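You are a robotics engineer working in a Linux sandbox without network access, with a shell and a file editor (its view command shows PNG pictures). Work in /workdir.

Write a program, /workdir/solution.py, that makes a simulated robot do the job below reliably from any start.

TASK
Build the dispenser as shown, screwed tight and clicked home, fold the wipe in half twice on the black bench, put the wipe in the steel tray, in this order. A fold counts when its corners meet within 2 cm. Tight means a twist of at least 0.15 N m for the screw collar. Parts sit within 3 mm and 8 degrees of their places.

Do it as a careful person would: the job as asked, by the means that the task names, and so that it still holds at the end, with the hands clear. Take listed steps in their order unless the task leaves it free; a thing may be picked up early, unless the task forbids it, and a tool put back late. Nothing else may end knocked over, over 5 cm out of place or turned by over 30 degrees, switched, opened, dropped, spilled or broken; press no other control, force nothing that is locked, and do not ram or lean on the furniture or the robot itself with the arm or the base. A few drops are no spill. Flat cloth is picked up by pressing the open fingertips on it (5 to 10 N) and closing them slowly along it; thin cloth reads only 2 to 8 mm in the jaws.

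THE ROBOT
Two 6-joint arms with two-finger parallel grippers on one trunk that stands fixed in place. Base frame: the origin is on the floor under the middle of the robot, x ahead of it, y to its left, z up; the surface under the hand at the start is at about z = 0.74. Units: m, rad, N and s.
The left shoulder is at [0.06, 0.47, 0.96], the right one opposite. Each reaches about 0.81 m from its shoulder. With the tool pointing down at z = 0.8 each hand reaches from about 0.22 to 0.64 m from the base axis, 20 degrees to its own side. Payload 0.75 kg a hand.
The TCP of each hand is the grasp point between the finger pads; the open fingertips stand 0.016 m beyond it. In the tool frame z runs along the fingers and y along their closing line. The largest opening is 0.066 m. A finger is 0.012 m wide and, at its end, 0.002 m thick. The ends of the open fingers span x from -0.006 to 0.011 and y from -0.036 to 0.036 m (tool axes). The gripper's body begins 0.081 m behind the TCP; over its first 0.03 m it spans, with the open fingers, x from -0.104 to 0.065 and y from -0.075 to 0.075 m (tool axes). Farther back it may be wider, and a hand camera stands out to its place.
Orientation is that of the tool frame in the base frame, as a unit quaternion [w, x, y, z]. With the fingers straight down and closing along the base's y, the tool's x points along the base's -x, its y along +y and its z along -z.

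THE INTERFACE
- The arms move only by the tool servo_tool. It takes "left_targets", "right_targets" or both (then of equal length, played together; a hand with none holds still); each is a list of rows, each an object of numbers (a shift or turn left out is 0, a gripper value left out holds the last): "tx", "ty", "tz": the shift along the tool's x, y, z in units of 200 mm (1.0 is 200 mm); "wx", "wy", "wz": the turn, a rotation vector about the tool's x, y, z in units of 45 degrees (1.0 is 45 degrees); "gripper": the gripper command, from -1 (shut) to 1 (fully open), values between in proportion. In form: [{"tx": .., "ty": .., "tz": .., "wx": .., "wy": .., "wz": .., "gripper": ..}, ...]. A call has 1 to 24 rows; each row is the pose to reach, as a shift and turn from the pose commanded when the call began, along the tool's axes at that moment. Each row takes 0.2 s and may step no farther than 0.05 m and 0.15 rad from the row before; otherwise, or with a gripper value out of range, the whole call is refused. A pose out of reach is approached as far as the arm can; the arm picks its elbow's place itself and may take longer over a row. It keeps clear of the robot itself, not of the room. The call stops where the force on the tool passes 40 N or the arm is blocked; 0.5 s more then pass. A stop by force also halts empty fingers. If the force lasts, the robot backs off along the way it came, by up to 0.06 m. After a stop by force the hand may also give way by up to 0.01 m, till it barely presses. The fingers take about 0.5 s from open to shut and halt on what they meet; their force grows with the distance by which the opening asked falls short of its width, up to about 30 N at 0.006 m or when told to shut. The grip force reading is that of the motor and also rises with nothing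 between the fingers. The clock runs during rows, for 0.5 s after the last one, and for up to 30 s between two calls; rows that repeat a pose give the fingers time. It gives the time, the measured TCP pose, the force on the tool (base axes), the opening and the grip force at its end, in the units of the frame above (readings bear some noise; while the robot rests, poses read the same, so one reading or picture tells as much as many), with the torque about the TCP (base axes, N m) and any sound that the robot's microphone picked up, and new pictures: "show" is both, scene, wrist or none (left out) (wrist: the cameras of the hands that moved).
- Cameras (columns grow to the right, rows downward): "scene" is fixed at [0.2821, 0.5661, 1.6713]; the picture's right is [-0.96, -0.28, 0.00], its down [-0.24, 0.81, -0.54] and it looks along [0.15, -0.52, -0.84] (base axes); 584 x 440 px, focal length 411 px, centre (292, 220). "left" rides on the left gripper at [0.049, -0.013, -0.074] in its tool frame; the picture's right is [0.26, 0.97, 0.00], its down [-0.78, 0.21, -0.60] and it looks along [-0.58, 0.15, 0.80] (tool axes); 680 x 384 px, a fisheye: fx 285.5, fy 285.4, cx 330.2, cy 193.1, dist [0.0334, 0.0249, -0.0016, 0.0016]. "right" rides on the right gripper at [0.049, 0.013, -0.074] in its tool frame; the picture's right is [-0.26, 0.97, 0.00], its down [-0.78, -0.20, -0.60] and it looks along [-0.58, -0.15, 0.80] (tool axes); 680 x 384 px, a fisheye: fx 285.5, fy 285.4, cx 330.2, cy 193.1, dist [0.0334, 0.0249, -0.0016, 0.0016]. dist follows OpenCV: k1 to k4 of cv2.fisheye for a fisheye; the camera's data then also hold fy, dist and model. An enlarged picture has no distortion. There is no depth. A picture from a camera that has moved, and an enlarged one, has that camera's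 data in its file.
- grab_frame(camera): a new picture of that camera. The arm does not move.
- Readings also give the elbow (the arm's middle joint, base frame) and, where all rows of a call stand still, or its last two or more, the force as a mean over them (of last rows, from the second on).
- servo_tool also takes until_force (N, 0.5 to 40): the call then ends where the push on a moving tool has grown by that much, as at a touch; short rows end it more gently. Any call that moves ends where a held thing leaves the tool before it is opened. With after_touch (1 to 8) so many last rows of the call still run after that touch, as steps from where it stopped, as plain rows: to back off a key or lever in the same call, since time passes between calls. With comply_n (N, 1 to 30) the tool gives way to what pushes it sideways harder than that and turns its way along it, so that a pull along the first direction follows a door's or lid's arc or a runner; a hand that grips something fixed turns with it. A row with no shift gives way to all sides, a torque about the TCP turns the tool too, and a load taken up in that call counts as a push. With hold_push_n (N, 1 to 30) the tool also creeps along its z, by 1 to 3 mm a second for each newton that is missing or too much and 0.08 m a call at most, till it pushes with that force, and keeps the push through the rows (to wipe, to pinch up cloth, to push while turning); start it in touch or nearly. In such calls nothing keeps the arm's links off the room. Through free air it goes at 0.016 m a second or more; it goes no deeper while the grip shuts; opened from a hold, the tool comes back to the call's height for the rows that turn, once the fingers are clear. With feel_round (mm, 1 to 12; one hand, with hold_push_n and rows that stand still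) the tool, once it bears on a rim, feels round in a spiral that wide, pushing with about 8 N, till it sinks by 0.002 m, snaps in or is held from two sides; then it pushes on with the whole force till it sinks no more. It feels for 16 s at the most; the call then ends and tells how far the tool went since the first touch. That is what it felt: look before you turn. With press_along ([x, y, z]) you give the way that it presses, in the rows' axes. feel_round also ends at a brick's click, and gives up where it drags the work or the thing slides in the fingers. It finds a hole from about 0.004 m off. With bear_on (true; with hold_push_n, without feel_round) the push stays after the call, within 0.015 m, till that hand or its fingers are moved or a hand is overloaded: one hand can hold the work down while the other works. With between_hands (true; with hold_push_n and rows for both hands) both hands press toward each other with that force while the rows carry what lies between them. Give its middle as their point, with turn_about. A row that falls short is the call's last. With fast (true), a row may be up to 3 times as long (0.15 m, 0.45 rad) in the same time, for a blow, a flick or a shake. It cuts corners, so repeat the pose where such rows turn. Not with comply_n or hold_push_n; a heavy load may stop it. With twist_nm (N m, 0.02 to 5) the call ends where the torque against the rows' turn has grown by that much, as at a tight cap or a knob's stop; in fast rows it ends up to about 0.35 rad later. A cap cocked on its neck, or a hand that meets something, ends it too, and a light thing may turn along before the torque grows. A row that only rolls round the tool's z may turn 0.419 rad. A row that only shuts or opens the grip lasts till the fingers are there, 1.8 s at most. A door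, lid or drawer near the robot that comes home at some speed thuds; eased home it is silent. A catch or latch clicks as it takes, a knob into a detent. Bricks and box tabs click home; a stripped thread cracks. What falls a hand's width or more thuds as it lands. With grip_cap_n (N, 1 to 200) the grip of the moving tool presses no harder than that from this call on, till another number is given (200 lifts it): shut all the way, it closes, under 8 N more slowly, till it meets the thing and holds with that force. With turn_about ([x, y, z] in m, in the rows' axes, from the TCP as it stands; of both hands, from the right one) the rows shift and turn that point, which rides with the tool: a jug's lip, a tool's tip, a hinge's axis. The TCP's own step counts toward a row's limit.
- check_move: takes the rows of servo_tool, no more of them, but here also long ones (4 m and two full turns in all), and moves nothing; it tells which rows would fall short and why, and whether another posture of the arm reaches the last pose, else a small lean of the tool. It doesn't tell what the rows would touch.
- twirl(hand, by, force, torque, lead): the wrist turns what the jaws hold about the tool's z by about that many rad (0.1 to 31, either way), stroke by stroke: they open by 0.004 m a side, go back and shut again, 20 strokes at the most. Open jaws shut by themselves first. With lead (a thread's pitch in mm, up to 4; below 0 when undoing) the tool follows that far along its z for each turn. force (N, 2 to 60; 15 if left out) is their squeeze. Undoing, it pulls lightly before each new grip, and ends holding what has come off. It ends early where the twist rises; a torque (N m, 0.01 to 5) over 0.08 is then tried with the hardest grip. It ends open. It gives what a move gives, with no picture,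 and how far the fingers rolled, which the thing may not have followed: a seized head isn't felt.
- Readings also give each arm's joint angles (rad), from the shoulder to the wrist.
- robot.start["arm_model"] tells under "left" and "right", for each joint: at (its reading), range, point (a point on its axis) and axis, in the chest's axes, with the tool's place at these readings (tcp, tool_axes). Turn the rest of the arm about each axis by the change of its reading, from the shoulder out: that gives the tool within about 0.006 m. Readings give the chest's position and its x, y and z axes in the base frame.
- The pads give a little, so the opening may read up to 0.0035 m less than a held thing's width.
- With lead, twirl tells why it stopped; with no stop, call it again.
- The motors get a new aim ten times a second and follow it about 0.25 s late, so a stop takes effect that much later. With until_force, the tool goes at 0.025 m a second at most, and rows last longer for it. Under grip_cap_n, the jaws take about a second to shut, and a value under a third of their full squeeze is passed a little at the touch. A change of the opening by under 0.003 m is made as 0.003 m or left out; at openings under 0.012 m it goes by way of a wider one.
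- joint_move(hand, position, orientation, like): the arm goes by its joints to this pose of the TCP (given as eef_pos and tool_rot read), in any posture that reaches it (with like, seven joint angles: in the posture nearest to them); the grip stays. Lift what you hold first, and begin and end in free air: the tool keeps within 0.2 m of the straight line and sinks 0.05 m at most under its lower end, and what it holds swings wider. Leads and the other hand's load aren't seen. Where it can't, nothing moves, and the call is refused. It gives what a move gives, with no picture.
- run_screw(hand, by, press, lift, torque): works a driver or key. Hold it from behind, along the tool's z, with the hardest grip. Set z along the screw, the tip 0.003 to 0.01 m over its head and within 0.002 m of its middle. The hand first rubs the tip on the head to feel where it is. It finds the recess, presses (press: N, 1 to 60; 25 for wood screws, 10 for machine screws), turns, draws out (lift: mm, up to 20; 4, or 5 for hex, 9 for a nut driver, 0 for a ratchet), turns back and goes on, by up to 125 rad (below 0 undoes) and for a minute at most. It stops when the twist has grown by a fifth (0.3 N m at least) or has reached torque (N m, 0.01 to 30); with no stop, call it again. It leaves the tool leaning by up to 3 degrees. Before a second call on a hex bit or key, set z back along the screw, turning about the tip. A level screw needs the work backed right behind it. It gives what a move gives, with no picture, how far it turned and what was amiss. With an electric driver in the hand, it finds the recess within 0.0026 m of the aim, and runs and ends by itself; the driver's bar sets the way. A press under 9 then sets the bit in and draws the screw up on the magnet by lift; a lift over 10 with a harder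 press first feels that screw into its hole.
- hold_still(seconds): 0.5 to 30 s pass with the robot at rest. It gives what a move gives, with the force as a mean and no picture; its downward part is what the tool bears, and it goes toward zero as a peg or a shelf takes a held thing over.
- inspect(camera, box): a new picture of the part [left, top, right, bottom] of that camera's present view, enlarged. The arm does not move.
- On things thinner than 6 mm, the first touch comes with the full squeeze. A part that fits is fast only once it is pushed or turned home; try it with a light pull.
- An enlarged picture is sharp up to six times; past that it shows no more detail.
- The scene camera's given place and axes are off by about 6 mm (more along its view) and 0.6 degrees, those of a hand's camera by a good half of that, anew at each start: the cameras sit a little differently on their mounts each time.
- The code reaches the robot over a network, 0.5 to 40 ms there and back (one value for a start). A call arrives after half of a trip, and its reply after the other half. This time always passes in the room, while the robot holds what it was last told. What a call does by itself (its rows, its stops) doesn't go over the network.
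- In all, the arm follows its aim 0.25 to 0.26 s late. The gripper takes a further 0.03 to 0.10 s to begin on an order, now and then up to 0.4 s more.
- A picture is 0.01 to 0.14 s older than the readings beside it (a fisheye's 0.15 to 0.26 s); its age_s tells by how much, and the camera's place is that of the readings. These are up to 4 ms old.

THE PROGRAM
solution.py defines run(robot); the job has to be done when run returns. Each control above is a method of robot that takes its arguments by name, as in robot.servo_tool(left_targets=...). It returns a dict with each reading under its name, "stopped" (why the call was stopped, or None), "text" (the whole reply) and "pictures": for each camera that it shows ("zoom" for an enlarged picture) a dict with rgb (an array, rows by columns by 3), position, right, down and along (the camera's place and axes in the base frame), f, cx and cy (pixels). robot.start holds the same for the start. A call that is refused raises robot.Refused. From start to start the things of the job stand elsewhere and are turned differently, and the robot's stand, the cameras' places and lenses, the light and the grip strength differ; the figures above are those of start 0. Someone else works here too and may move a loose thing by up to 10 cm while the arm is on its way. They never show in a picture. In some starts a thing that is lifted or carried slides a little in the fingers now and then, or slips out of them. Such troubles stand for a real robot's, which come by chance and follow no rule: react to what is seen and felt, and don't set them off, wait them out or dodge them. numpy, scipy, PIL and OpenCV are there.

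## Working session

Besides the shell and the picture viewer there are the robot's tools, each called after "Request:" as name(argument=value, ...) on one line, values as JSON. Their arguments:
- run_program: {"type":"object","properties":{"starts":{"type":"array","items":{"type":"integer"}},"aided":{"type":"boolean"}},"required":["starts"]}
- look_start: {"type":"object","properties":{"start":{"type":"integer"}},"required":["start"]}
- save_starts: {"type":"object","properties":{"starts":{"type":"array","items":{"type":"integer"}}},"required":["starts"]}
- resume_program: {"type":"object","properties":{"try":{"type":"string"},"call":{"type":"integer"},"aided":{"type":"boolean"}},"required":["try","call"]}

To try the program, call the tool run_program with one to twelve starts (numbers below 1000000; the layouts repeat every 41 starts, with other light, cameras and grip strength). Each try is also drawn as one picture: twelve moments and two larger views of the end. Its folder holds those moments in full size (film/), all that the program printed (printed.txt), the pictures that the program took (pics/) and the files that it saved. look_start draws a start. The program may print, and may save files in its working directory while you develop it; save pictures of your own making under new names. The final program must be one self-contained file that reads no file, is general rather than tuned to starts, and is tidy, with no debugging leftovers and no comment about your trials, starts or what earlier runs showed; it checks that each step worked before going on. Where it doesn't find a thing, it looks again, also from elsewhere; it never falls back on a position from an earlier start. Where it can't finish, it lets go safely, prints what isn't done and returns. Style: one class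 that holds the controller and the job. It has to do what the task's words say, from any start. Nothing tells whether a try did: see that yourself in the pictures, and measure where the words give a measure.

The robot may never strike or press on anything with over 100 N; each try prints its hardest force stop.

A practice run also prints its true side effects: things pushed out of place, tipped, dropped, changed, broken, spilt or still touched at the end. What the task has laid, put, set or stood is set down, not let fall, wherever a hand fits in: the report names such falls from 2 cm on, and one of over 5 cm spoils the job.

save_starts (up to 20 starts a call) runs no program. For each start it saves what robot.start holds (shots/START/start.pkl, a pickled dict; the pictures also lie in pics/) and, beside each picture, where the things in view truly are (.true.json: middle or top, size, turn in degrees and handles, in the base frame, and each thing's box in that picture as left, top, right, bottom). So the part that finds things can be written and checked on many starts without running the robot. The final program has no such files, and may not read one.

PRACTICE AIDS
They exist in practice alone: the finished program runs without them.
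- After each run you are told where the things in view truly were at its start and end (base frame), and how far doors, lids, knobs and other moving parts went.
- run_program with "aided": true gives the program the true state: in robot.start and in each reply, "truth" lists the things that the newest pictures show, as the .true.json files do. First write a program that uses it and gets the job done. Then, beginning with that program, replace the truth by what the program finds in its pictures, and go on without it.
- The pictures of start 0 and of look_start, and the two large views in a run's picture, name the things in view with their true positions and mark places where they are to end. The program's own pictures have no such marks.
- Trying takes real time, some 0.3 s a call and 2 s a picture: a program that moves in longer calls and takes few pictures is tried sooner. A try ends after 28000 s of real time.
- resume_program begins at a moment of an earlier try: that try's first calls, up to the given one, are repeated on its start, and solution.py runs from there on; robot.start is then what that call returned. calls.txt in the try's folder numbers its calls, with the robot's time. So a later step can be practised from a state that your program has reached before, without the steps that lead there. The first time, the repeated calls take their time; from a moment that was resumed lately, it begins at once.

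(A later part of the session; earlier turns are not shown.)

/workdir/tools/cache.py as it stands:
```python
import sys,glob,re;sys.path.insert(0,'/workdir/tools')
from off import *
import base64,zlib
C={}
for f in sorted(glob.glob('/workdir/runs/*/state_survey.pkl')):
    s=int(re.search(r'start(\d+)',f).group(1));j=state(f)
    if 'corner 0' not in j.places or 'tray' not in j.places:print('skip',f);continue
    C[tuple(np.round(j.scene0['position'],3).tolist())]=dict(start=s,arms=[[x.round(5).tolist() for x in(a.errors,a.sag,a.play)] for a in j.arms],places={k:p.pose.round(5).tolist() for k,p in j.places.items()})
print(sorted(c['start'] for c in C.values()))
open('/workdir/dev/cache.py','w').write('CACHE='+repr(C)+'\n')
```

```bash
cd /workdir && cat dev/cloth15.py dev/spy.py dev/cloth_util.py dev/util.py dev/cache.py tools/build.py tmp/e3.sh
```

```text
LIST=[0,3,5,9,18,7,8,10,16,4,15,2]
def fmt(P):return ' '.join('('+' '.join(str(int(round(v))) for v in p*1000)+')' for p in P)
def truth(j):
    j.robot.inspect(camera='scene',box=[0.,0.,584.,440.]);j.calls+=1
def layers(j,tag):
    P=apply(inverse(j.C),(j.own+j.gauge)[j.ids]);j.note('STACK',j.phase,tag,fmt(np.vstack([P[0],P[1:]-P[0]])),'max',round(1000*norm(P[:,None]-P).max()),'ring',round(1000*norm(P-np.roll(P,1,0)).max()));return P
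base_probe=Cloth.probe
def probe2(j,name,tag,arms=()):
    if tag=='ear':j.shot(tag,j.wc,0.14);layers(j,tag)
    elif tag=='leg' or tag=='held':pass
    else:
        base_probe(j,name,tag,arms)
        if j.phase==2 and tag in('down','laid'):layers(j,tag+j.routes[0].arm.name[0])
Cloth.probe=probe2
def seen_source(j,route,miss):
    if route.style is not MATCHING:return miss
    R=route.source[:3,:3];d=((j.own+j.gauge)[j.ids[2:]]-route.source[:3,3])*[1,1,0];t=R@(d@R).min(0)
    j.note('EAR vision',None if miss is None else (miss@R)[:2],'truth',*(d@R)[:,:2])
    return miss if miss is not None and norm(miss-t)<0.012 else t
Cloth.seen_source=seen_source
def peer(j,tag):
    s=j.peering(j.C,j.arms);j.make_way(s.arm,j.C);j.travel(s.arm,j.tiptoe(s.point,s.yaw,s.lean),OPENING)
    v=j.look(s.arm,apply(j.C,[(-0.02,-0.02,0),(0.06,-0.01,0),(-0.01,0.06,0),(0.05,0.05,0.01)]))
    cv2.imwrite('t%02d_peer.jpg'%j.n,(v.rgb/v.arm.balance).round().clip(0,255).astype(np.uint8)[...,::-1],[1,98])
    pickle.dump(dict(view={**vars(v),'arm':v.arm.name,'rgb':None},balance=v.arm.balance,tool=j.tool(v.arm),C=j.C,own=(j.own+j.gauge)[j.ids],phase=j.phase,tag=tag),open('t%02d.pkl'%j.n,'wb'));j.n+=1
    return layers(j,tag+' #%d c%.0f'%(j.n-1,s.cost))[:,:2]
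def centre(j,C,ids):
    j.ids=ids;j.C=shifted(C,((j.own+j.gauge)[ids[0]]-C[:3,3])*[1,1,0])
def main(j,robot):
    L,R=j.arms;j.robot=Spy(robot,j);j.begin();k=LIST.index(j.layout);j.map_room()
    for style,v in((FIRST_FOLD,k%2),(MATCHING,k//2%2)):
        if v:style.slack=0.02;style.exit=[(-0.016,-0.016,0.002),(-0.02,-0.02,0.045)]
    j.phase=1;p=j.plan_first_fold(j.wipe);j.note('PLAN',p.cost,j.mm(p.result))
    a,b=[int(np.argmin(norm(j.own-r.source[:3,3]))) for r in p.routes];order=[(2*a-b)%4,a,b,(2*b-a)%4]
    j.bring(p.routes);j.release(p.routes);j.wipe=p.result
    for r,ids in zip(p.routes,(order[:2],order[:1:-1])):centre(j,r.target,ids);layers(j,'laid'+r.arm.name[0])
    j.phase=2;j.find_wipe();gaps(j,'fold1');j.note('OUTLINE',j.mm(j.wipe))
    p=j.plan_second_fold(j.wipe,1500);j.note('PLAN',p.cost)
    order=order if min(norm(j.own[b]-r.source[:3,3]) for r in p.routes)<0.1 else order[::-1]
    j.ids=order;j.C=p.routes[0].target
    j.fold_again(p.routes);j.wipe=p.result
    M=p.routes[1].target;s=j.plan_smoothing(j.arms,M);j.note('PLAN smooth',s.arm.name,s.cost)
    if s.cost<130:j.make_way(s.arm,M);j.smooth(j.arms,M)
    centre(j,j.C,order);peer(j,'smooth')
    j.phase=3;j.find_wipe();gaps(j,'fold2');j.note('OUTLINE',j.mm(j.wipe));centre(j,j.corner(j.wipe,0,1),order);layers(j,'before')
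    p=j.plan_laying(j.wipe,600);j.note('PLAN',p.cost);j.bring(p.routes);j.release(p.routes);j.wipe=p.result
    centre(j,shifted(j.corner(j.wipe,0,1),Z*0.004),order);peer(j,'tray')
    gaps(j,'end')
class Spy:
    def __init__(s,robot,job):s.r=robot;s.j=job;s.start=robot.start;s.Refused=robot.Refused
    def __getattr__(s,name):
        def f(**a):
            r=getattr(s.r,name)(**a)
            for w in r.get('truth',None) or []:
                if w['name']=='wipe' and r.get('pictures'):s.j.own=np.array(w['own_corners']);s.j.wc=np.array(w['centre']);s.j.hull=np.array(w['corners'])
            return r
        return f
def rel(j,C,P):return (apply(inverse(C),np.array(P))*1000).round().astype(int).tolist()
def seen(j,route,miss):
    c=j.own+j.gauge;d=(c-route.target[:3,3]);low=d[(d[:,2]<0.02)&(norm(d)<0.1)]
    t=(low.mean(0)*[1,1,0]) if len(low) else None
    R=route.target[:3,:3]
    j.note('SEEN',route.arm.name,'vision',None if miss is None else (miss@R)[:2],'truth',*[(x@R) for x in low])
    return miss if miss is not None and (t is None or norm(miss-t)<0.012) else t if t is not None else np.zeros(3)
Cloth.seen=seen
old_probe=Cloth.probe
def probe(j,name,tag,arms=()):
    old_probe(j,name,tag,arms)
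    if name=='wipe' and tag not in('shut',):
        for r in j.routes:
            C=r.source if tag in('set','held') else r.target;tip=apply(j.tool(r.arm),TIP);c=j.own+j.gauge
            near=[p for p in c if norm(p-tip)<0.09 or norm(p-C[:3,3])<0.09]
            j.note('AT',j.phase,tag,r.arm.name[0],'tip',rel(j,C,tip),'corners',*[rel(j,C,p) for p in near],'w','%.1f'%(r.arm.width*1000))
Cloth.probe=probe
def gaps(j,tag):
    j.shot(tag,j.wc,0.17);c=j.own;j.note('GAPS',tag,[round(1000*norm((c[a]-c[b]))) for a in range(4) for b in range(a)])
LIST=[0,3,5,9,18,7,8,10,12,4,15,2]
class Cloth(Dev):
    def shot(self,tag,c=None,size=0.2):
        c=self.wc if c is None else c
        w=self.snap(tag,np.array(c),size).get('wipe')
        if w:self.wc=np.array(w['centre']);self.own=np.array(w['own_corners']);self.note('WIPE',tag,(self.own*1000-[0,0,740]).round().astype(int).tolist(),w['top_z'],w['lies_open'],{k:v for k,v in w.items() if k not in('name','centre','corners','top_z','own_corners','lies_open','box')},'#%d'%(self.n-1))
        return self.own
    def hand(self,arm,tag):
        self.calls+=1;u=self.project(self.imagine(arm,self.tool(arm)),apply(self.tool(arm),TIP))
        r=self.robot.inspect(camera=arm.name,box=[float(x) for x in(u[0]-150,max(0,u[1]-125),u[0]+150,min(384,u[1]+100))])
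        cv2.imwrite('t%02d_%s.jpg'%(self.n,tag),r['pictures']['zoom']['rgb'][...,::-1]);self.n+=1
        for w in r.get('truth',[]):
            if w['name']=='wipe':self.wc=np.array(w['centre']);self.own=np.array(w['own_corners']);self.note('WIPE',tag,(self.own*1000-[0,0,740]).round().astype(int).tolist(),w['top_z'],w['lies_open'],'#%d'%(self.n-1))
    def mm(self,p):return ((np.array(p)-self.gauge)*1000-[0,0,740]).round().astype(int).tolist()
    def begin(self):
        w=[t for t in self.robot.start['truth'] if t['name']=='wipe'][0];self.wc=np.array(w['centre']);own=self.own=np.array(w['own_corners'])
        c=CACHE.get(tuple(np.round(self.scene0['position'],3).tolist()))
        if c:
            self.layout=c['start']
            for arm,v in zip(self.arms,c['arms']):arm.errors,arm.sag,arm.play=map(np.array,v);arm.unsure=True
            for k,T in c['places'].items():self.set_place(k,np.array(T),FORMS[k.split()[0]])
            self.park(self.right);self.park(self.left)
        else:self.layout=-1;self.survey();self.save('survey')
        self.wipe=np.array([self.places[f'corner {i}'].pose[:3,3] for i in range(4)]);self.wipe[:,2]=BENCH
        self.gauge=(self.wipe.mean(0)-own.mean(0))*[1,1,0];self.note('GAUGE',self.gauge)
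    def probe(self,name,tag,arms=()):
        if name!='wipe':return Dev.probe(self,name,tag)
        self.note('TIPS',tag,self.mm([apply(self.tool(a),TIP) for a in self.arms]),'WIDTH',*[round(a.width*1000,1) and '%.1f'%(a.width*1000) for a in self.arms])
        if tag in('set','shut'):return
        for a in arms:self.hand(a,tag)
        if not arms:self.shot(tag,self.wc,0.17)
    def show_cloth(self,tag,views,centre,reach,cell,points):
        counts=np.full(2,4*int(reach/cell/2));origin=centre[:2]-(counts-1)*cell/2
        m=np.zeros(counts,np.uint8);m[tuple(np.round((points[:,:2]-origin)/cell).astype(int).T)]=1
        ims=[]
        for v in views:
            im,w=self.chart(v,origin,cell,counts,BENCH+0.003);im=(im*np.where(w>0,1,0.4)[...,None]).clip(0,255).astype(np.uint8)[...,::-1].copy()
            cv2.drawContours(im,cv2.findContours(m,cv2.RETR_LIST,cv2.CHAIN_APPROX_NONE)[0],-1,(0,0,255),1);ims.append(im[::-1,::-1])
        cv2.imwrite('t%02d_%s.jpg'%(self.n,tag),np.hstack(ims))
        pickle.dump(dict(views=[{**vars(v),'arm':v.arm.name,'smooth':None,'rgb':cv2.imencode('.jpg',(v.rgb/v.arm.balance).round().clip(0,255).astype(np.uint8),[1,96])[1]} for v in views],centre=centre,reach=reach,cell=cell),open('t%02d.pkl'%self.n,'wb'));self.n+=1
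def run(robot):
    j=Cloth(robot)
    try:main(j,robot)
    except Exception:j.note(traceback.format_exc());print(traceback.format_exc()[-200:])
import pickle,time,traceback
np.set_printoptions(precision=4,suppress=True,linewidth=200)
NAMES=dict(bottle='dispenser bottle',pump='dispenser pump',sleeve='travel lock sleeve',collar='screw collar',dish='pump dish',cover='dust cover',wipe='wipe',tray='steel tray',stand='pump stand')
KNOWN=('clock','left_','right_','chest','stops so far','left joints allow','right joints allow')
class Dev(DispenserJob):
    n=0;calls=0;clock=0;snaps=True
    def __init__(self,robot):
        DispenserJob.__init__(self,robot);self.scene0={k:v for k,v in robot.start['pictures']['scene'].items() if k!='rgb'}
    def call(self,control,**a):
        r=DispenserJob.call(self,control,**a);self.clock=r['clock'];self.calls+=1
        x=[l for l in r['text'].split('\n') if l and not l.startswith(KNOWN)]
        if x:self.note('  !!',control,' | '.join(x))
        return r
    def look(self,*a,**k):
        self.calls+=1;return DispenserJob.look(self,*a,**k)
    def note(self,*w):
        def f(x):
            if isinstance(x,np.ndarray) and x.dtype.kind=='f':return str(np.round(x*1000,1) if abs(x).max()<0.3 else np.round(x,3))
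            if isinstance(x,float):return '%.4f'%x
            if isinstance(x,(tuple,list)):return '('+' '.join(map(f,x))+')'
            return str(x)
        open('log.txt','a').write('%d %.0fs '%(self.calls,self.clock)+' '.join(map(f,w))+'\n')
    def trace(self,tag,view,form,fit,guess,others=()):
        self.note(tag,'sup %.2f n %d'%(fit.support,fit.count),offset(guess,fit.pose,form.middle),'at',apply(fit.pose,form.middle),'#%d'%self.n)
        im=view.rgb[...,::-1].clip(0,255).astype(np.uint8).copy();e=self.edges(view,form,fit.pose,others)
        for p in self.project(view,apply(fit.pose,e.points)):cv2.circle(im,tuple(np.round(p*16).astype(int).tolist()),22,(255,0,255),-1,cv2.LINE_AA,4)
        cv2.imwrite('t%02d_%s.jpg'%(self.n,tag.replace(' ','_')),im)
        pickle.dump(dict(view={**vars(view),'arm':view.arm.name,'smooth':None,'rgb':cv2.imencode('.jpg',view.rgb.clip(0,255).astype(np.uint8),[1,96])[1]},errors=view.arm.errors.copy(),guess=guess,fit=vars(fit),others=[([k for k in FORMS if FORMS[k] is f][0],T) for f,T in others]),open('t%02d.pkl'%self.n,'wb'));self.n+=1
    def snap(self,tag,c,size):
        sc=self.scene0;C=self.given_pose(sc);self.calls+=1
        d=apply(inverse(C),c);u=np.clip(sc['cx']+sc['f']*d[0]/d[2],20,564);v=np.clip(sc['cy']+sc['f']*d[1]/d[2],20,420);h=size/d[2]*sc['f']
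        r=self.robot.inspect(camera='scene',box=[float(x) for x in(max(0,u-h*1.33),max(0,v-h),min(584,u+h*1.33),min(440,v+h))])
        cv2.imwrite('t%02d_%s.jpg'%(self.n,tag),r['pictures']['zoom']['rgb'][...,::-1]);self.n+=1
        return {k:t for t in r.get('truth',[]) for k in NAMES if NAMES[k]==t['name']}
    def probe(self,name,tag):
        if tag=='slipped':
            T=self.snap(name+'_'+tag,self.tool(self.left)[:3,3],0.15);self.note('TRUTH slipped',self.tool(self.left)[:3,3],T.get(name));return
        if name in('bottle','pump') and tag!='done':return
        T=self.snap(name+'_'+tag,self.places['nest'].pose[:3,3]+Z*0.085,0.075)
        if 'bottle' in T:
            b=np.array(T['bottle']['centre']);self.note('TRUTH',name,tag,'bottle',b,T['bottle']['tilt'],T['bottle']['yaw'],*[(k,np.array(T[k]['centre'])-b,T[k]['tilt'],T[k]['yaw']) for k in STEPS if k in T and k in('pump',name) and k!='bottle' and norm((T[k]['centre']-b)[:2])<0.03],'#%d'%(self.n-1))
    def save(self,tag):
        keep={k:v for k,v in vars(self).items() if k!='robot'}
        class P(pickle.Pickler):
            def persistent_id(s,o):
                if isinstance(o,Record):
                    for k in FORMS:
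                        if FORMS[k] is o:return k
        P(open('state_%s.pkl'%tag,'wb')).dump(keep);self.note('SAVED',tag)
    @classmethod
    def load(cls,robot,data):
        import io
        class U(pickle.Unpickler):
            def persistent_load(s,k):return FORMS[k]
        j=cls.__new__(cls);vars(j).update(U(io.BytesIO(data)).load());j.robot=robot;return j
CACHE={(-0.238, 0.539, 1.995): {'start': 10, 'arms': [[[-0.00946, 0.00251, -0.00327, 0.04633, -0.00239, 0.00684, -0.00097, -0.00023, 0.00069, -0.00231, 0.00219, 0.00483, -0.00114, 0.00764, -9e-05], [-0.00361, -0.01149, -0.00502, 0.00012, -0.00129, -0.00128], [0.00533, 0.00922, 0.00937, 0.00338, 0.00237, 0.00613]], [[0.00679, -0.00062, -0.00291, -0.02153, -0.00473, -0.04271, 0.00097, 0.00023, -0.0032, -0.00121, 0.00098, 0.00356, 0.00162, -0.00119, -0.00065], [0.00567, -0.00761, -0.01059, -0.0081, 0.0003, 0.00636], [0.00427, 0.01082, 0.00855, 0.00415, 0.00317, 0.0036]]], 'places': {'corner 0': [[0.02114, -0.99978, 2e-05, 0.60752], [0.99978, 0.02114, 1e-05, -0.14184], [-1e-05, 2e-05, 1.0, 0.74003], [0.0, 0.0, 0.0, 1.0]], 'corner 1': [[-0.99814, 0.06092, -1e-05, 0.61084], [-0.06092, -0.99814, 0.0, 0.16225], [-1e-05, 0.0, 1.0, 0.73998], [0.0, 0.0, 0.0, 1.0]], 'corner 2': [[-0.0504, 0.99873, 0.0, 0.30767], [-0.99873, -0.0504, -0.0, 0.16941], [-0.0, -0.0, 1.0, 0.73999], [0.0, 0.0, 0.0, 1.0]], 'corner 3': [[0.99966, 0.02592, -1e-05, 0.30426], [-0.02592, 0.99966, 0.0, -0.13308], [1e-05, -0.0, 1.0, 0.74002], [0.0, 0.0, 0.0, 1.0]], 'leaflet': [[0.96734, -0.25347, 9e-05, 0.75389], [0.25347, 0.96734, -5e-05, 0.14268], [-7e-05, 7e-05, 1.0, 0.74003], [0.0, 0.0, 0.0, 1.0]], 'bottle': [[0.52133, -0.85336, 3e-05, 0.30189], [0.85336, 0.52133, 2e-05, 0.47816], [-3e-05, 1e-05, 1.0, 0.73997], [0.0, 0.0, 0.0, 1.0]], 'collar': [[0.9999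, -0.01388, 0.0, 0.25465], [0.01388, 0.9999, 1e-05, 0.22575], [-0.0, -1e-05, 1.0, 0.74004], [0.0, 0.0, 0.0, 1.0]], 'sleeve': [[0.99986, -0.01701, 1e-05, 0.68903], [0.01701, 0.99986, -0.0, 0.43638], [-1e-05, 0.0, 1.0, 0.74002], [0.0, 0.0, 0.0, 1.0]], 'cover': [[0.99999, 0.00394, -1e-05, 0.29037], [-0.00394, 0.99999, -0.0, 0.31835], [1e-05, 0.0, 1.0, 0.73998], [0.0, 0.0, 0.0, 1.0]], 'stand': [[0.99958, 0.02884, -4e-05, 0.53563], [-0.02884, 0.99958, -1e-05, 0.44318], [4e-05, 1e-05, 1.0, 0.73986], [0.0, 0.0, 0.0, 1.0]], 'nest': [[0.99997, -0.0073, -2e-05, 0.4166], [0.0073, 0.99997, 0.0001, 0.29748], [2e-05, -0.0001, 1.0, 0.74015], [0.0, 0.0, 0.0, 1.0]], 'dish': [[0.99983, 0.01842, -1e-05, 0.34699], [-0.01842, 0.99983, 0.0, 0.22341], [1e-05, -0.0, 1.0, 0.73998], [0.0, 0.0, 0.0, 1.0]], 'pump': [[0.12838, -0.57406, 0.80868, 0.4547], [0.09004, 0.81881, 0.56696, 0.24295], [-0.98763, 2e-05, 0.15681, 0.75431], [0.0, 0.0, 0.0, 1.0]], 'tray': [[0.99998, -0.00587, 0.00023, 0.41378], [0.00587, 0.99998, -0.0005, -0.28287], [-0.00023, 0.0005, 1.0, 0.73975], [0.0, 0.0, 0.0, 1.0]]}}, (0.105, 0.939, 1.791): {'start': 11, 'arms': [[[0.01045, 0.00015, -0.00548, -0.04698, -0.03967, -0.04007, -0.00113, 0.00402, 0.00042, -0.00505, -0.00493, 0.00279, 0.00396, 0.00257, 0.00022], [-0.00152, -0.01142, -0.00845, 0.00854, 0.00167, -0.00388], < truncated 44184 characters >st': [[0.99998, -0.00693, -4e-05, 0.4661], [0.00693, 0.99998, 7e-05, 0.24847], [4e-05, -7e-05, 1.0, 0.74024], [0.0, 0.0, 0.0, 1.0]], 'dish': [[0.99983, -0.01826, 2e-05, 0.32282], [0.01826, 0.99983, 1e-05, 0.2474], [-2e-05, -1e-05, 1.0, 0.74001], [0.0, 0.0, 0.0, 1.0]], 'pump': [[0.05565, -0.93195, 0.3583, 0.66587], [0.14296, 0.3626, 0.92092, 0.37608], [-0.98816, -2e-05, 0.15341, 0.75455], [0.0, 0.0, 0.0, 1.0]], 'tray': [[0.99999, -0.00401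, -0.00021, 0.46295], [0.00401, 0.99999, -6e-05, -0.33299], [0.00021, 6e-05, 1.0, 0.73994], [0.0, 0.0, 0.0, 1.0]]}}, (0.299, 0.909, 1.404): {'start': 3, 'arms': [[[0.00278, -0.00039, -0.00564, -0.01924, 0.00419, -0.01117, 0.00263, 0.0007, -2e-05, -0.00219, -0.00254, 0.00197, 0.00202, -0.00195, 0.00021], [0.00023, -0.01362, -0.00274, 0.003, -0.00048, 0.0004], [0.00606, 0.00836, 0.0063, 0.00363, 0.00255, 0.00551]], [[0.00446, -0.0003, -0.00131, -0.02672, -0.01281, -0.05832, -0.00263, -0.0007, -0.00252, -0.00392, -0.00143, 0.00077, 0.00418, -0.00353, -0.00066], [0.00473, -0.00705, -0.00834, -0.00616, 0.0001, 0.00443], [0.00455, 0.00862, 0.00726, 0.00447, 0.00287, 0.00393]]], 'places': {'corner 0': [[-0.00228, -1.0, 1e-05, 0.63908], [1.0, -0.00228, 1e-05, -0.16929], [-1e-05, 1e-05, 1.0, 0.74001], [0.0, 0.0, 0.0, 1.0]], 'corner 1': [[-0.99599, 0.08944, -1e-05, 0.63433], [-0.08944, -0.99599, -1e-05, 0.13334], [-1e-05, -0.0, 1.0, 0.73997], [0.0, 0.0, 0.0, 1.0]], 'corner 2': [[-0.04814, 0.99884, 2e-05, 0.33142], [-0.99884, -0.04814, -0.0, 0.13334], [-0.0, -2e-05, 1.0, 0.73996], [0.0, 0.0, 0.0, 1.0]], 'corner 3': [[0.99994, 0.01122, 1e-05, 0.33601], [-0.01122, 0.99994, 0.0, -0.16857], [-1e-05, -0.0, 1.0, 0.73999], [0.0, 0.0, 0.0, 1.0]], 'leaflet': [[-0.99214, -0.12517, 9e-05, 0.7955], [0.12517, -0.99214, 0.00013, 0.06634], [7e-05, 0.00014, 1.0, 0.74004], [0.0, 0.0, 0.0, 1.0]], 'bottle': [[0.99998, -0.00661, -0.00011, 0.49041], [0.00661, 0.99998, -1e-05, 0.41308], [0.00011, 1e-05, 1.0, 0.73998], [0.0, 0.0, 0.0, 1.0]], 'collar': [[1.0, 0.00249, -1e-05, 0.3758], [-0.00249, 1.0, -0.0, 0.23457], [1e-05, 0.0, 1.0, 0.73996], [0.0, 0.0, 0.0, 1.0]], 'sleeve': [[0.99992, 0.01254, -0.0, 0.34409], [-0.01254, 0.99992, -0.0, 0.17572], [0.0, 0.0, 1.0, 0.73997], [0.0, 0.0, 0.0, 1.0]], 'cover': [[0.99999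, -0.0037, 1e-05, 0.57661], [0.0037, 0.99999, 0.0, 0.19015], [-1e-05, -0.0, 1.0, 0.74001], [0.0, 0.0, 0.0, 1.0]], 'stand': [[1.0, -0.003, -0.00011, 0.58934], [0.003, 1.0, -3e-05, 0.38813], [0.00011, 3e-05, 1.0, 0.74], [0.0, 0.0, 0.0, 1.0]], 'nest': [[1.0, -0.00027, -1e-05, 0.4691], [0.00027, 1.0, 4e-05, 0.24351], [1e-05, -4e-05, 1.0, 0.74017], [0.0, 0.0, 0.0, 1.0]], 'dish': [[1.0, 0.00038, 0.0, 0.35739], [-0.00038, 1.0, -2e-05, 0.36169], [-0.0, 2e-05, 1.0, 0.73999], [0.0, 0.0, 0.0, 1.0]], 'pump': [[-0.14123, 0.42089, -0.89605, 0.32815], [-0.06555, -0.90711, -0.41575, 0.49069], [-0.9878, 2e-05, 0.1557, 0.7542], [0.0, 0.0, 0.0, 1.0]], 'tray': [[0.99999, 0.00504, 0.00063, 0.46125], [-0.00504, 0.99999, -0.00051, -0.33589], [-0.00063, 0.0005, 1.0, 0.73959], [0.0, 0.0, 0.0, 1.0]]}}, (0.253, 1.154, 1.684): {'start': 15, 'arms': [[[-0.00109, -0.00166, 0.00321, 0.0342, 0.02083, -0.01974, -0.00366, 0.00097, 0.00052, -0.00524, 0.00151, 0.00542, -0.00545, 0.0034, -0.00024], [-0.00059, -0.01385, -0.00369, 0.00052, -0.00046, -0.00065], [0.00619, 0.01014, 0.00926, 0.00305, 0.001, 0.00629]], [[-0.00907, -0.00123, 0.00137, 0.05965, 0.02036, -0.06214, 0.00367, -0.00097, 0.00187, 0.00106, 0.00068, -0.00095, -0.00419, 0.00561, -0.00078], [0.0019, -0.01048, -0.00655, -0.00468, 0.00188, 0.00167], [0.00537, 0.00874, 0.00762, 0.00371, 0.00376, 0.00431]]], 'places': {'corner 0': [[0.9991, -0.04239, -0.0, 0.31715], [0.04239, 0.9991, 0.0, -0.20458], [0.0, -0.0, 1.0, 0.74], [0.0, 0.0, 0.0, 1.0]], 'corner 1': [[-0.06646, -0.99779, 2e-05, 0.62121], [0.99779, -0.06646, 0.0, -0.18827], [-0.0, 2e-05, 1.0, 0.74004], [0.0, 0.0, 0.0, 1.0]], 'corner 2': [[-0.99007, 0.14059, -1e-05, 0.59834], [-0.14059, -0.99007, -0.0, 0.11326], [-1e-05, -0.0, 1.0, 0.73997], [0.0, 0.0, 0.0, 1.0]], 'corner 3': [[-0.01682, 0.99986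, 0.0, 0.29655], [-0.99986, -0.01682, -0.0, 0.09654], [-0.0, -0.0, 1.0, 0.73999], [0.0, 0.0, 0.0, 1.0]], 'leaflet': [[-0.98131, -0.19242, 8e-05, 0.79817], [0.19242, -0.98131, 5e-05, 0.03999], [7e-05, 6e-05, 1.0, 0.74001], [0.0, 0.0, 0.0, 1.0]], 'bottle': [[0.30018, -0.95388, -5e-05, 0.56962], [0.95388, 0.30018, -3e-05, 0.50342], [4e-05, -4e-05, 1.0, 0.73996], [0.0, 0.0, 0.0, 1.0]], 'collar': [[0.99948, 0.03236, 0.0, 0.30598], [-0.03236, 0.99948, 2e-05, 0.35191], [0.0, -2e-05, 1.0, 0.73999], [0.0, 0.0, 0.0, 1.0]], 'sleeve': [[0.99989, -0.01515, 0.0, 0.38743], [0.01515, 0.99989, -0.0, 0.31796], [-0.0, 0.0, 1.0, 0.73995], [0.0, 0.0, 0.0, 1.0]], 'cover': [[0.99969, -0.02504, 2e-05, 0.67957], [0.02504, 0.99969, 2e-05, 0.3941], [-2e-05, -2e-05, 1.0, 0.73998], [0.0, 0.0, 0.0, 1.0]], 'stand': [[0.99997, -0.00788, -8e-05, 0.57676], [0.00788, 0.99997, -0.0, 0.39662], [8e-05, 0.0, 1.0, 0.73989], [0.0, 0.0, 0.0, 1.0]], 'nest': [[0.99989, -0.01479, 0.0, 0.45882], [0.01479, 0.99989, 7e-05, 0.25047], [-0.0, -7e-05, 1.0, 0.7402], [0.0, 0.0, 0.0, 1.0]], 'dish': [[0.99991, -0.0133, -8e-05, 0.57001], [0.0133, 0.99991, -1e-05, 0.19345], [8e-05, 1e-05, 1.0, 0.74003], [0.0, 0.0, 0.0, 1.0]], 'pump': [[-0.15422, -0.07353, -0.9853, 0.3372], [0.01131, -0.99729, 0.07266, 0.18082], [-0.98797, 6e-05, 0.15463, 0.75419], [0.0, 0.0, 0.0, 1.0]], 'tray': [[0.99994, -0.01094, -0.00031, 0.45988], [0.01094, 0.99994, 0.0007, -0.32977], [0.0003, -0.0007, 1.0, 0.73993], [0.0, 0.0, 0.0, 1.0]]}}, (-0.2, 1.12, 2.18): {'start': 2, 'arms': [[[0.00326, 0.00036, -0.00115, -0.02857, -0.01975, -0.00791, 0.00036, -0.00015, 0.0018, 0.0012, -0.00202, -0.00038, -0.00278, 0.00032, 0.0001], [-0.00182, -0.01428, -0.00588, 0.00359, 0.00063, -0.00193], [0.00601, 0.00875, 0.00799, 0.00356, 0.001, 0.00428]], [[-0.00227, 0.002, -0.00255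, -0.00359, -0.00598, 0.00545, -0.00036, 0.00015, -0.00159, -0.00064, 0.00289, 0.00026, 4e-05, 0.00236, -0.00027], [0.00205, -0.00825, -0.00846, -0.00623, 0.00079, 0.00195], [0.00507, 0.01023, 0.00697, 0.00382, 0.00211, 0.00505]]], 'places': {'corner 0': [[0.99189, -0.12713, -0.0, 0.36615], [0.12713, 0.99189, 0.0, -0.1943], [0.0, -0.0, 1.0, 0.74], [0.0, 0.0, 0.0, 1.0]], 'corner 1': [[-0.12976, -0.99155, -1e-05, 0.66741], [0.99155, -0.12976, 1e-05, -0.15931], [-1e-05, -1e-05, 1.0, 0.73997], [0.0, 0.0, 0.0, 1.0]], 'corner 2': [[-0.97866, 0.20547, -2e-05, 0.62681], [-0.20547, -0.97866, -2e-05, 0.14064], [-2e-05, -1e-05, 1.0, 0.73993], [0.0, 0.0, 0.0, 1.0]], 'corner 3': [[0.12659, 0.99196, 0.0, 0.32604], [-0.99196, 0.12659, -0.0, 0.1047], [-0.0, -0.0, 1.0, 0.73999], [0.0, 0.0, 0.0, 1.0]], 'leaflet': [[0.9993, -0.03742, 0.00012, 0.87144], [0.03742, 0.9993, 2e-05, 0.16771], [-0.00012, -2e-05, 1.0, 0.74003], [0.0, 0.0, 0.0, 1.0]], 'bottle': [[0.84758, -0.53067, -2e-05, 0.4456], [0.53067, 0.84758, -6e-05, 0.3744], [5e-05, 4e-05, 1.0, 0.73999], [0.0, 0.0, 0.0, 1.0]], 'collar': [[0.99965, 0.02627, 0.0, 0.69133], [-0.02627, 0.99965, -0.0, 0.18476], [-0.0, 0.0, 1.0, 0.74], [0.0, 0.0, 0.0, 1.0]], 'sleeve': [[0.99967, -0.02584, -1e-05, 0.4347], [0.02584, 0.99967, 0.0, 0.30017], [1e-05, -0.0, 1.0, 0.73998], [0.0, 0.0, 0.0, 1.0]], 'cover': [[0.99999, -0.00346, 1e-05, 0.75106], [0.00346, 0.99999, -0.0, 0.49854], [-1e-05, 0.0, 1.0, 0.73998], [0.0, 0.0, 0.0, 1.0]], 'stand': [[1.0, -0.00153, 0.0, 0.63889], [0.00153, 1.0, -4e-05, 0.38603], [-0.0, 4e-05, 1.0, 0.73994], [0.0, 0.0, 0.0, 1.0]], 'nest': [[0.99997, 0.00781, -5e-05, 0.51832], [-0.00781, 0.99997, 6e-05, 0.24175], [5e-05, -6e-05, 1.0, 0.7403], [0.0, 0.0, 0.0, 1.0]], 'dish': [[0.99994, -0.01119, -3e-05, 0.42204], [0.01119, 0.99994, -0.0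, 0.19697], [3e-05, 0.0, 1.0, 0.73991], [0.0, 0.0, 0.0, 1.0]], 'pump': [[0.04075, 0.9664, 0.25378, 0.58899], [-0.15333, 0.25703, -0.95416, 0.48773], [-0.98733, -3e-05, 0.15866, 0.75454], [0.0, 0.0, 0.0, 1.0]], 'tray': [[0.99999, 0.00516, 0.00126, 0.51013], [-0.00516, 0.99999, 0.00037, -0.33836], [-0.00126, -0.00038, 1.0, 0.73948], [0.0, 0.0, 0.0, 1.0]]}}}
import sys,glob
s=''.join(open(f).read() for f in sorted(glob.glob('/workdir/src/*.py')))
open('/workdir/tools/core.py','w').write(s)
for d in sys.argv[1:]: s+='\n\n'+open(f'/workdir/dev/{d}.py').read()
open('/workdir/solution.py','w').write(s)
compile(s,'solution.py','exec')
assert len(sys.argv)==1 or '\ndef run(' in s
r=$1;shift;pat=$1;shift
for s in ${@:-0 3 5 9 18 7 8 10 16 4 15 2}; do echo "== $s"; grep -E "$pat" runs/${r}_start$s/log.txt | cut -d' ' -f3- | sed 's/, / /g' | cut -c1-150; done
```

```bash
cd /workdir && diff tmp/70_wipe_032.py src/70_wipe.py | grep '^<' | cut -c1-220 | head -150; tail -22 tmp/06_parts_032.py | cut -c1-240; cat dev/cloth14.py | tail -25 | cut -c1-260
```

```text
<     def find_corner(self, arm, corner, reach):
<         """How far from its supposed place the hand's camera shows a corner of the wipe, or None if it doesn't."""
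<     def crease(outline):
<         """The frame at the middle of the side between an outline's last two corners; its x points inward."""
<         along = unit(outline[3] - outline[2])
<         inward = np.cross(along, Z) * np.sign(np.cross(along, Z) @ (outline[0] - outline[2]))
<         return pose(outline[2:].mean(0), turn(Z * azimuth(inward)))
< 
<     @staticmethod
<         The hand keeps within gap of the corner on the side of the other hand.
<             room = np.minimum(room, gap - ((hand - corner[:3, 3]) @ corner[:3, 1]).max(1))
<         spots, wanted = np.add(style.bite, [(0, 0, 0), style.slide]), source[:3, :3] @ style.lean
<         for yaw in way + wrap(azimuth(source[:3, :3] @ style.facing) - way + np.array([0, np.pi])):
<     def plan_routes(self, before, after, sources, targets, style, limit):
<         for arm, way in zip(self.arms, (1, -1)):
<             after = outline + unit(outline[sources[0]] - outline[targets[0]]) * SECOND_FOLD.haul
<             if room > 0.008:
<                 result = after[sorted(targets) + end[::-1]]
<                 cost = 0.02 / room + self.plan_laying(result + self.crease(result)[:3, 0] * 0.025, limit).cost
<                 plan = self.plan_routes(outline, after, sources, targets, SECOND_FOLD, min(limit, best.cost) - cost)
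<                 if plan.cost < np.inf:
<                     best = Record(cost=plan.cost + cost, routes=plan.routes, result=result)
<                     plan = self.plan_routes(outline, after, sources, targets, FIRST_FOLD, best.cost - cost)
<                 arm, slide = route.arm, route.source[:3, :3] @ route.style.slide
<     def follow(self, routes, stops, speed, watch):
<         """Move the hands on through these stops of their routes; with watch their cameras end on the targets."""
<         stances = [[(self.watching if watch and stop is stops[-1] else self.passing)(route, stop) for route in routes] for stop in stops]
<         self.note('stances', *[[(round(s.cost, 1), round(np.degrees(s.yaw)), *(np.linalg.solve(r.target[:3, :3], s.lean)[:2] * 100).round().astype(int).tolist()) for r, s in zip(routes, both)] for both in stances])  # 
<         self.carry([[route.stance for route in routes]] + stances, speed)
<         for route, stance in zip(routes, stances[-1]):
<             route.stance = stance
<         miss = self.find_corner(arm, route.source, 0.04)
<         self.carry([[route.stance for route in routes],
<                     [self.displaced(route.stance, Z * 0.015 - self.tool(route.arm)[:3, 2] * 0.035) for route in routes]], 0.01)
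<     def bring(self, plan):
<         """Pinch the wipe, follow the planned routes and let go."""
<         routes = plan.routes
<         for stops, speed, reach in routes[0].style.legs:
<             self.follow(routes, stops, speed, reach > 0)
<             self.probe('wipe', 'leg')  # dev
<             if reach:
<                 self.aim_at_corners(routes, reach)
<         for stance in (route.stance for route in routes):
<             self.settle(stance.arm, self.tiptoe(stance.point, stance.yaw, stance.lean), TIP, 0.002)
<         self.probe('wipe', 'down')  # dev
<         self.release(routes)
<     def plan_smoothing(self, corner, across):
<         """The best stance of either hand for walking along a side of the folded wipe to a corner."""
<         spots, options = [(x, across, 0) for x in (0.09, 0.02)], []
<         for arm in self.arms:
<                 options.append(self.stance(arm, corner, np.inf, spots, yaw, leans, norm(leans) ** 2, 0.058))
<     def smooth(self, corner, across, roll=0.06):
<         stance, ahead = self.plan_smoothing(corner, across), -corner[:3, 0]
<             path = [self.joints(arm, turned(shifted(start, pin - stance.point + ahead * way * width / 2), np.cross(ahead, Z) * way * roll, pin))
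< 
<     def astride(self, corner, pin, spot):
<         """The best stance of either hand with a fingertip on each of two spots in a corner's frame."""
<         line, options = corner[:3, :3] @ (spot - pin), []
<         for arm in self.arms:
<             way = azimuth(corner[:3, 3] - arm.shoulder)
<             for yaw in way + wrap(azimuth(line) - way + np.array([-0.5, 0.5]) * np.pi):
<                 leans = np.outer(np.arange(-20, 21) * 0.05, heading(yaw))
<                 options.append(self.stance(arm, corner, np.inf, [(pin + spot) / 2], yaw, leans, norm(leans) ** 2, norm(line)))
<         return min(options, key=lambda option: option.cost)
< 
<     def stroke(self, corner, pin, start, end, hover=0.0):
<         """Pin the wipe with one fingertip while the other slides from start to end, all given in a corner's frame."""
<         pin, start, end = (np.r_[spot[:2], 0] for spot in (pin, start, end))
<         stance = self.astride(corner, pin, max(start, end, key=lambda spot: norm(spot - pin)))
<         arm, lean, poses = stance.arm, stance.lean @ heading(stance.yaw), []
<         spots = np.linspace(start, end, int(norm(end - start) / 0.005) + 2)
<         for spot in spots:
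<             line = corner[:3, :3] @ (spot - pin)
<             yaw = stance.yaw + wrap(azimuth(line) + np.pi / 2 - stance.yaw, np.pi)
<             point = apply(corner, (pin + spot) / 2) + heading(yaw) * np.clip(lean / 30, -0.005, 0.005)
<             poses.append(turned(self.tiptoe(point, yaw, heading(yaw) * lean), np.cross(unit(line), Z) * hover, apply(corner, pin)))
<         widths = np.clip(norm(spots - pin) - 0.002, 0.013, OPENING)
<         self.note('stroke', arm.name, stance.cost, lean, pin[:2], start[:2], end[:2])  # dev
<         self.make_way(arm, corner)
<         self.travel(arm, shifted(poses[0], Z * 0.035), widths[0])
<         self.touch_down(arm, shifted(poses[0], Z * 0.002))
<         self.probe('wipe', 'touch', [arm])  # dev
<         shift = offset(poses[0], self.tool(arm), TIP)[:3] - Z * 0.0005
<         path = [self.joints(arm, shifted(T, shift)) for T in poses + poses[-1:]]
<         self.drive([(arm, path + self.loading(arm, TIP, 3), np.r_[widths, widths[-1]])], free=False, steady=True)
<         self.note('stroked', *[apply(inverse(corner) @ self.tool(arm), TIP + Y * s * (arm.width / 2 + 0.001)) for s in (1, -1)], arm.force)  # dev
<         self.probe('wipe', 'slid', [arm])  # dev
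<         self.move(arm, shifted(self.tool(arm), Z * 0.03), speed=0.008, free=False, steady=True)

# How a hand handles a part of the wipe. Each leg of its way has stops, a speed and how far round its target it then looks.
# A stop is given from that target: the fingertips' place (along the wipe's side, across toward the other hand, up), their
# swivel, their lean (along, across) and how much that lean matters.
FIRST_FOLD = Record(
    gap=SIDE / 2, facing=(1, 1, 0), opening=0.052, bite=(0.011, 0.011, 0), slide=(0.011, 0.011, 0), lean=(0, 0, 0), care=2,
    slack=0.02, drift=0.016,
    legs=[([(-0.038, 0.015, 0.325, 0.8, 0, 0, 1)], 0.02, 0), ([(0.152, 0.015, 0.125, 0.8, 0, 0, 1)], 0.044, 0),
          ([(0.12, 0.015, 0.1, 0.6, 0, 0, 1), (0.078, 0.015, 0.066, 0.4, 0, 0, 1)], 0.02, 0.045),
          ([(0.042, 0.016, 0.046, 0.1, 0, 0, 1), (0.013, 0.014, 0.02, 0, 0, 0, 2)], 0.012, 0)])
SECOND_FOLD = Record(
    gap=0.0725, facing=(1, 1, 0), opening=OPENING, bite=(0.01, 0.01, 0), slide=(0.012, 0.012, 0), lean=(0.6, 0.6, 0), care=3,
    haul=0.09, slack=0.024, drift=-0.012,
    legs=[([(0.28, 0.016, 0.045, 0, 0, 0.6, 2)], 0.02, 0),
          ([(0.215, 0.016, 0.08, 0.15, 0, 0.7, 2), (0.152, 0.016, 0.085, 0.35, 0.2, 0.7, 2)], 0.02, 0.06),
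          ([(0.098, 0.016, 0.07, 0.55, 0.4, 0.7, 1)], 0.02, 0.03),
          ([(0.062, 0.016, 0.042, 0.65, 0.55, 0.6, 1), (0.037, 0.016, 0.02, 0.7, 0.6, 0.6, 3)], 0.012, 0)])
TRAY_LAYING = Record(
    gap=np.inf, facing=(1, 1, 0), opening=OPENING, bite=(0.012, 0.012, 0), slide=(0.01, 0.01, 0), lean=(0, 0, 0), care=2,
    slack=0.024, drift=0,
    legs=[([(0.19, 0.19, 0.045, 0, 0, 0, 1)], 0.014, 0),
          ([(0.11, 0.11, 0.045, 0, 0, 0, 1), (0.05, 0.05, 0.03, 0, 0, 0, 1), (0.015, 0.015, 0.014, 0, 0, 0, 2)], 0.014, 0)])
def aim(j,routes,reach):
    DispenserJob.aim_at_corners(j,routes,reach)
    if j.phase==2:
        s=routes[0].target[:3,:2]@j.under*[1,1,0]
        if reach>0.04:s=s-routes[0].target[:3,0]*j.under[0]
        for r in routes:r.target=shifted(r.target,s)
Cloth.aim_at_corners=aim
def main(j,robot):
    L,R=j.arms;j.robot=Spy(robot,j);j.begin();k=LIST.index(j.layout);j.map_room();j.under=np.array([(0.028,-0.025),(0.032,0.004),(-0.015,0)][k%3]);FIRST_FOLD.drift=0.01
    FIRST_FOLD.legs[-1][0][-1]=(0.022,0.014,0.02,0,0,0,2);SECOND_FOLD.legs[2]=([(0.115,0.016,0.067,0.55,0.4,0.7,1)],0.02,0.04)
    j.phase=1;p=j.plan_first_fold(j.wipe);j.note('PLAN',p.cost,j.mm(p.result))
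    a,b=[int(np.argmin(norm(j.own-r.source[:3,3]))) for r in p.routes];order=[(2*a-b)%4,a,b,(2*b-a)%4]
    j.bring(p);j.wipe=p.result
    for r,ids in zip(p.routes,(order[:2],order[:1:-1])):square1(j,r.target,ids,k)
    j.phase=2;j.find_wipe();gaps(j,'fold1');j.note('OUTLINE',j.mm(j.wipe))
    p=j.plan_second_fold(j.wipe,1500);j.note('PLAN',p.cost)
    order=order if min(norm(j.own[b]-r.source[:3,3]) for r in p.routes)<0.1 else order[::-1]
    j.bring(p);j.wipe=p.result;centre(j,p.routes[0].target,order);layers(j,'laid')
    across=0.018+j.under[1];C=shifted(j.C,j.C[:3,0]*j.under[0]*0.6)
    j.make_way(j.plan_smoothing(C,across).arm,C);j.smooth(C,across,0.08)
    square2(j,2,peer(j,'smooth'))
    j.phase=3;j.find_wipe();gaps(j,'fold2');j.note('OUTLINE',j.mm(j.wipe));centre(j,j.corner(j.wipe,0,1),order);layers(j,'before')
    p=j.plan_laying(j.wipe,600);j.note('PLAN',p.cost);j.bring(p);j.wipe=p.result
    centre(j,shifted(j.corner(j.wipe,0,1),Z*0.004),order);peer(j,'tray')
    j.park(R);gaps(j,'end')
```

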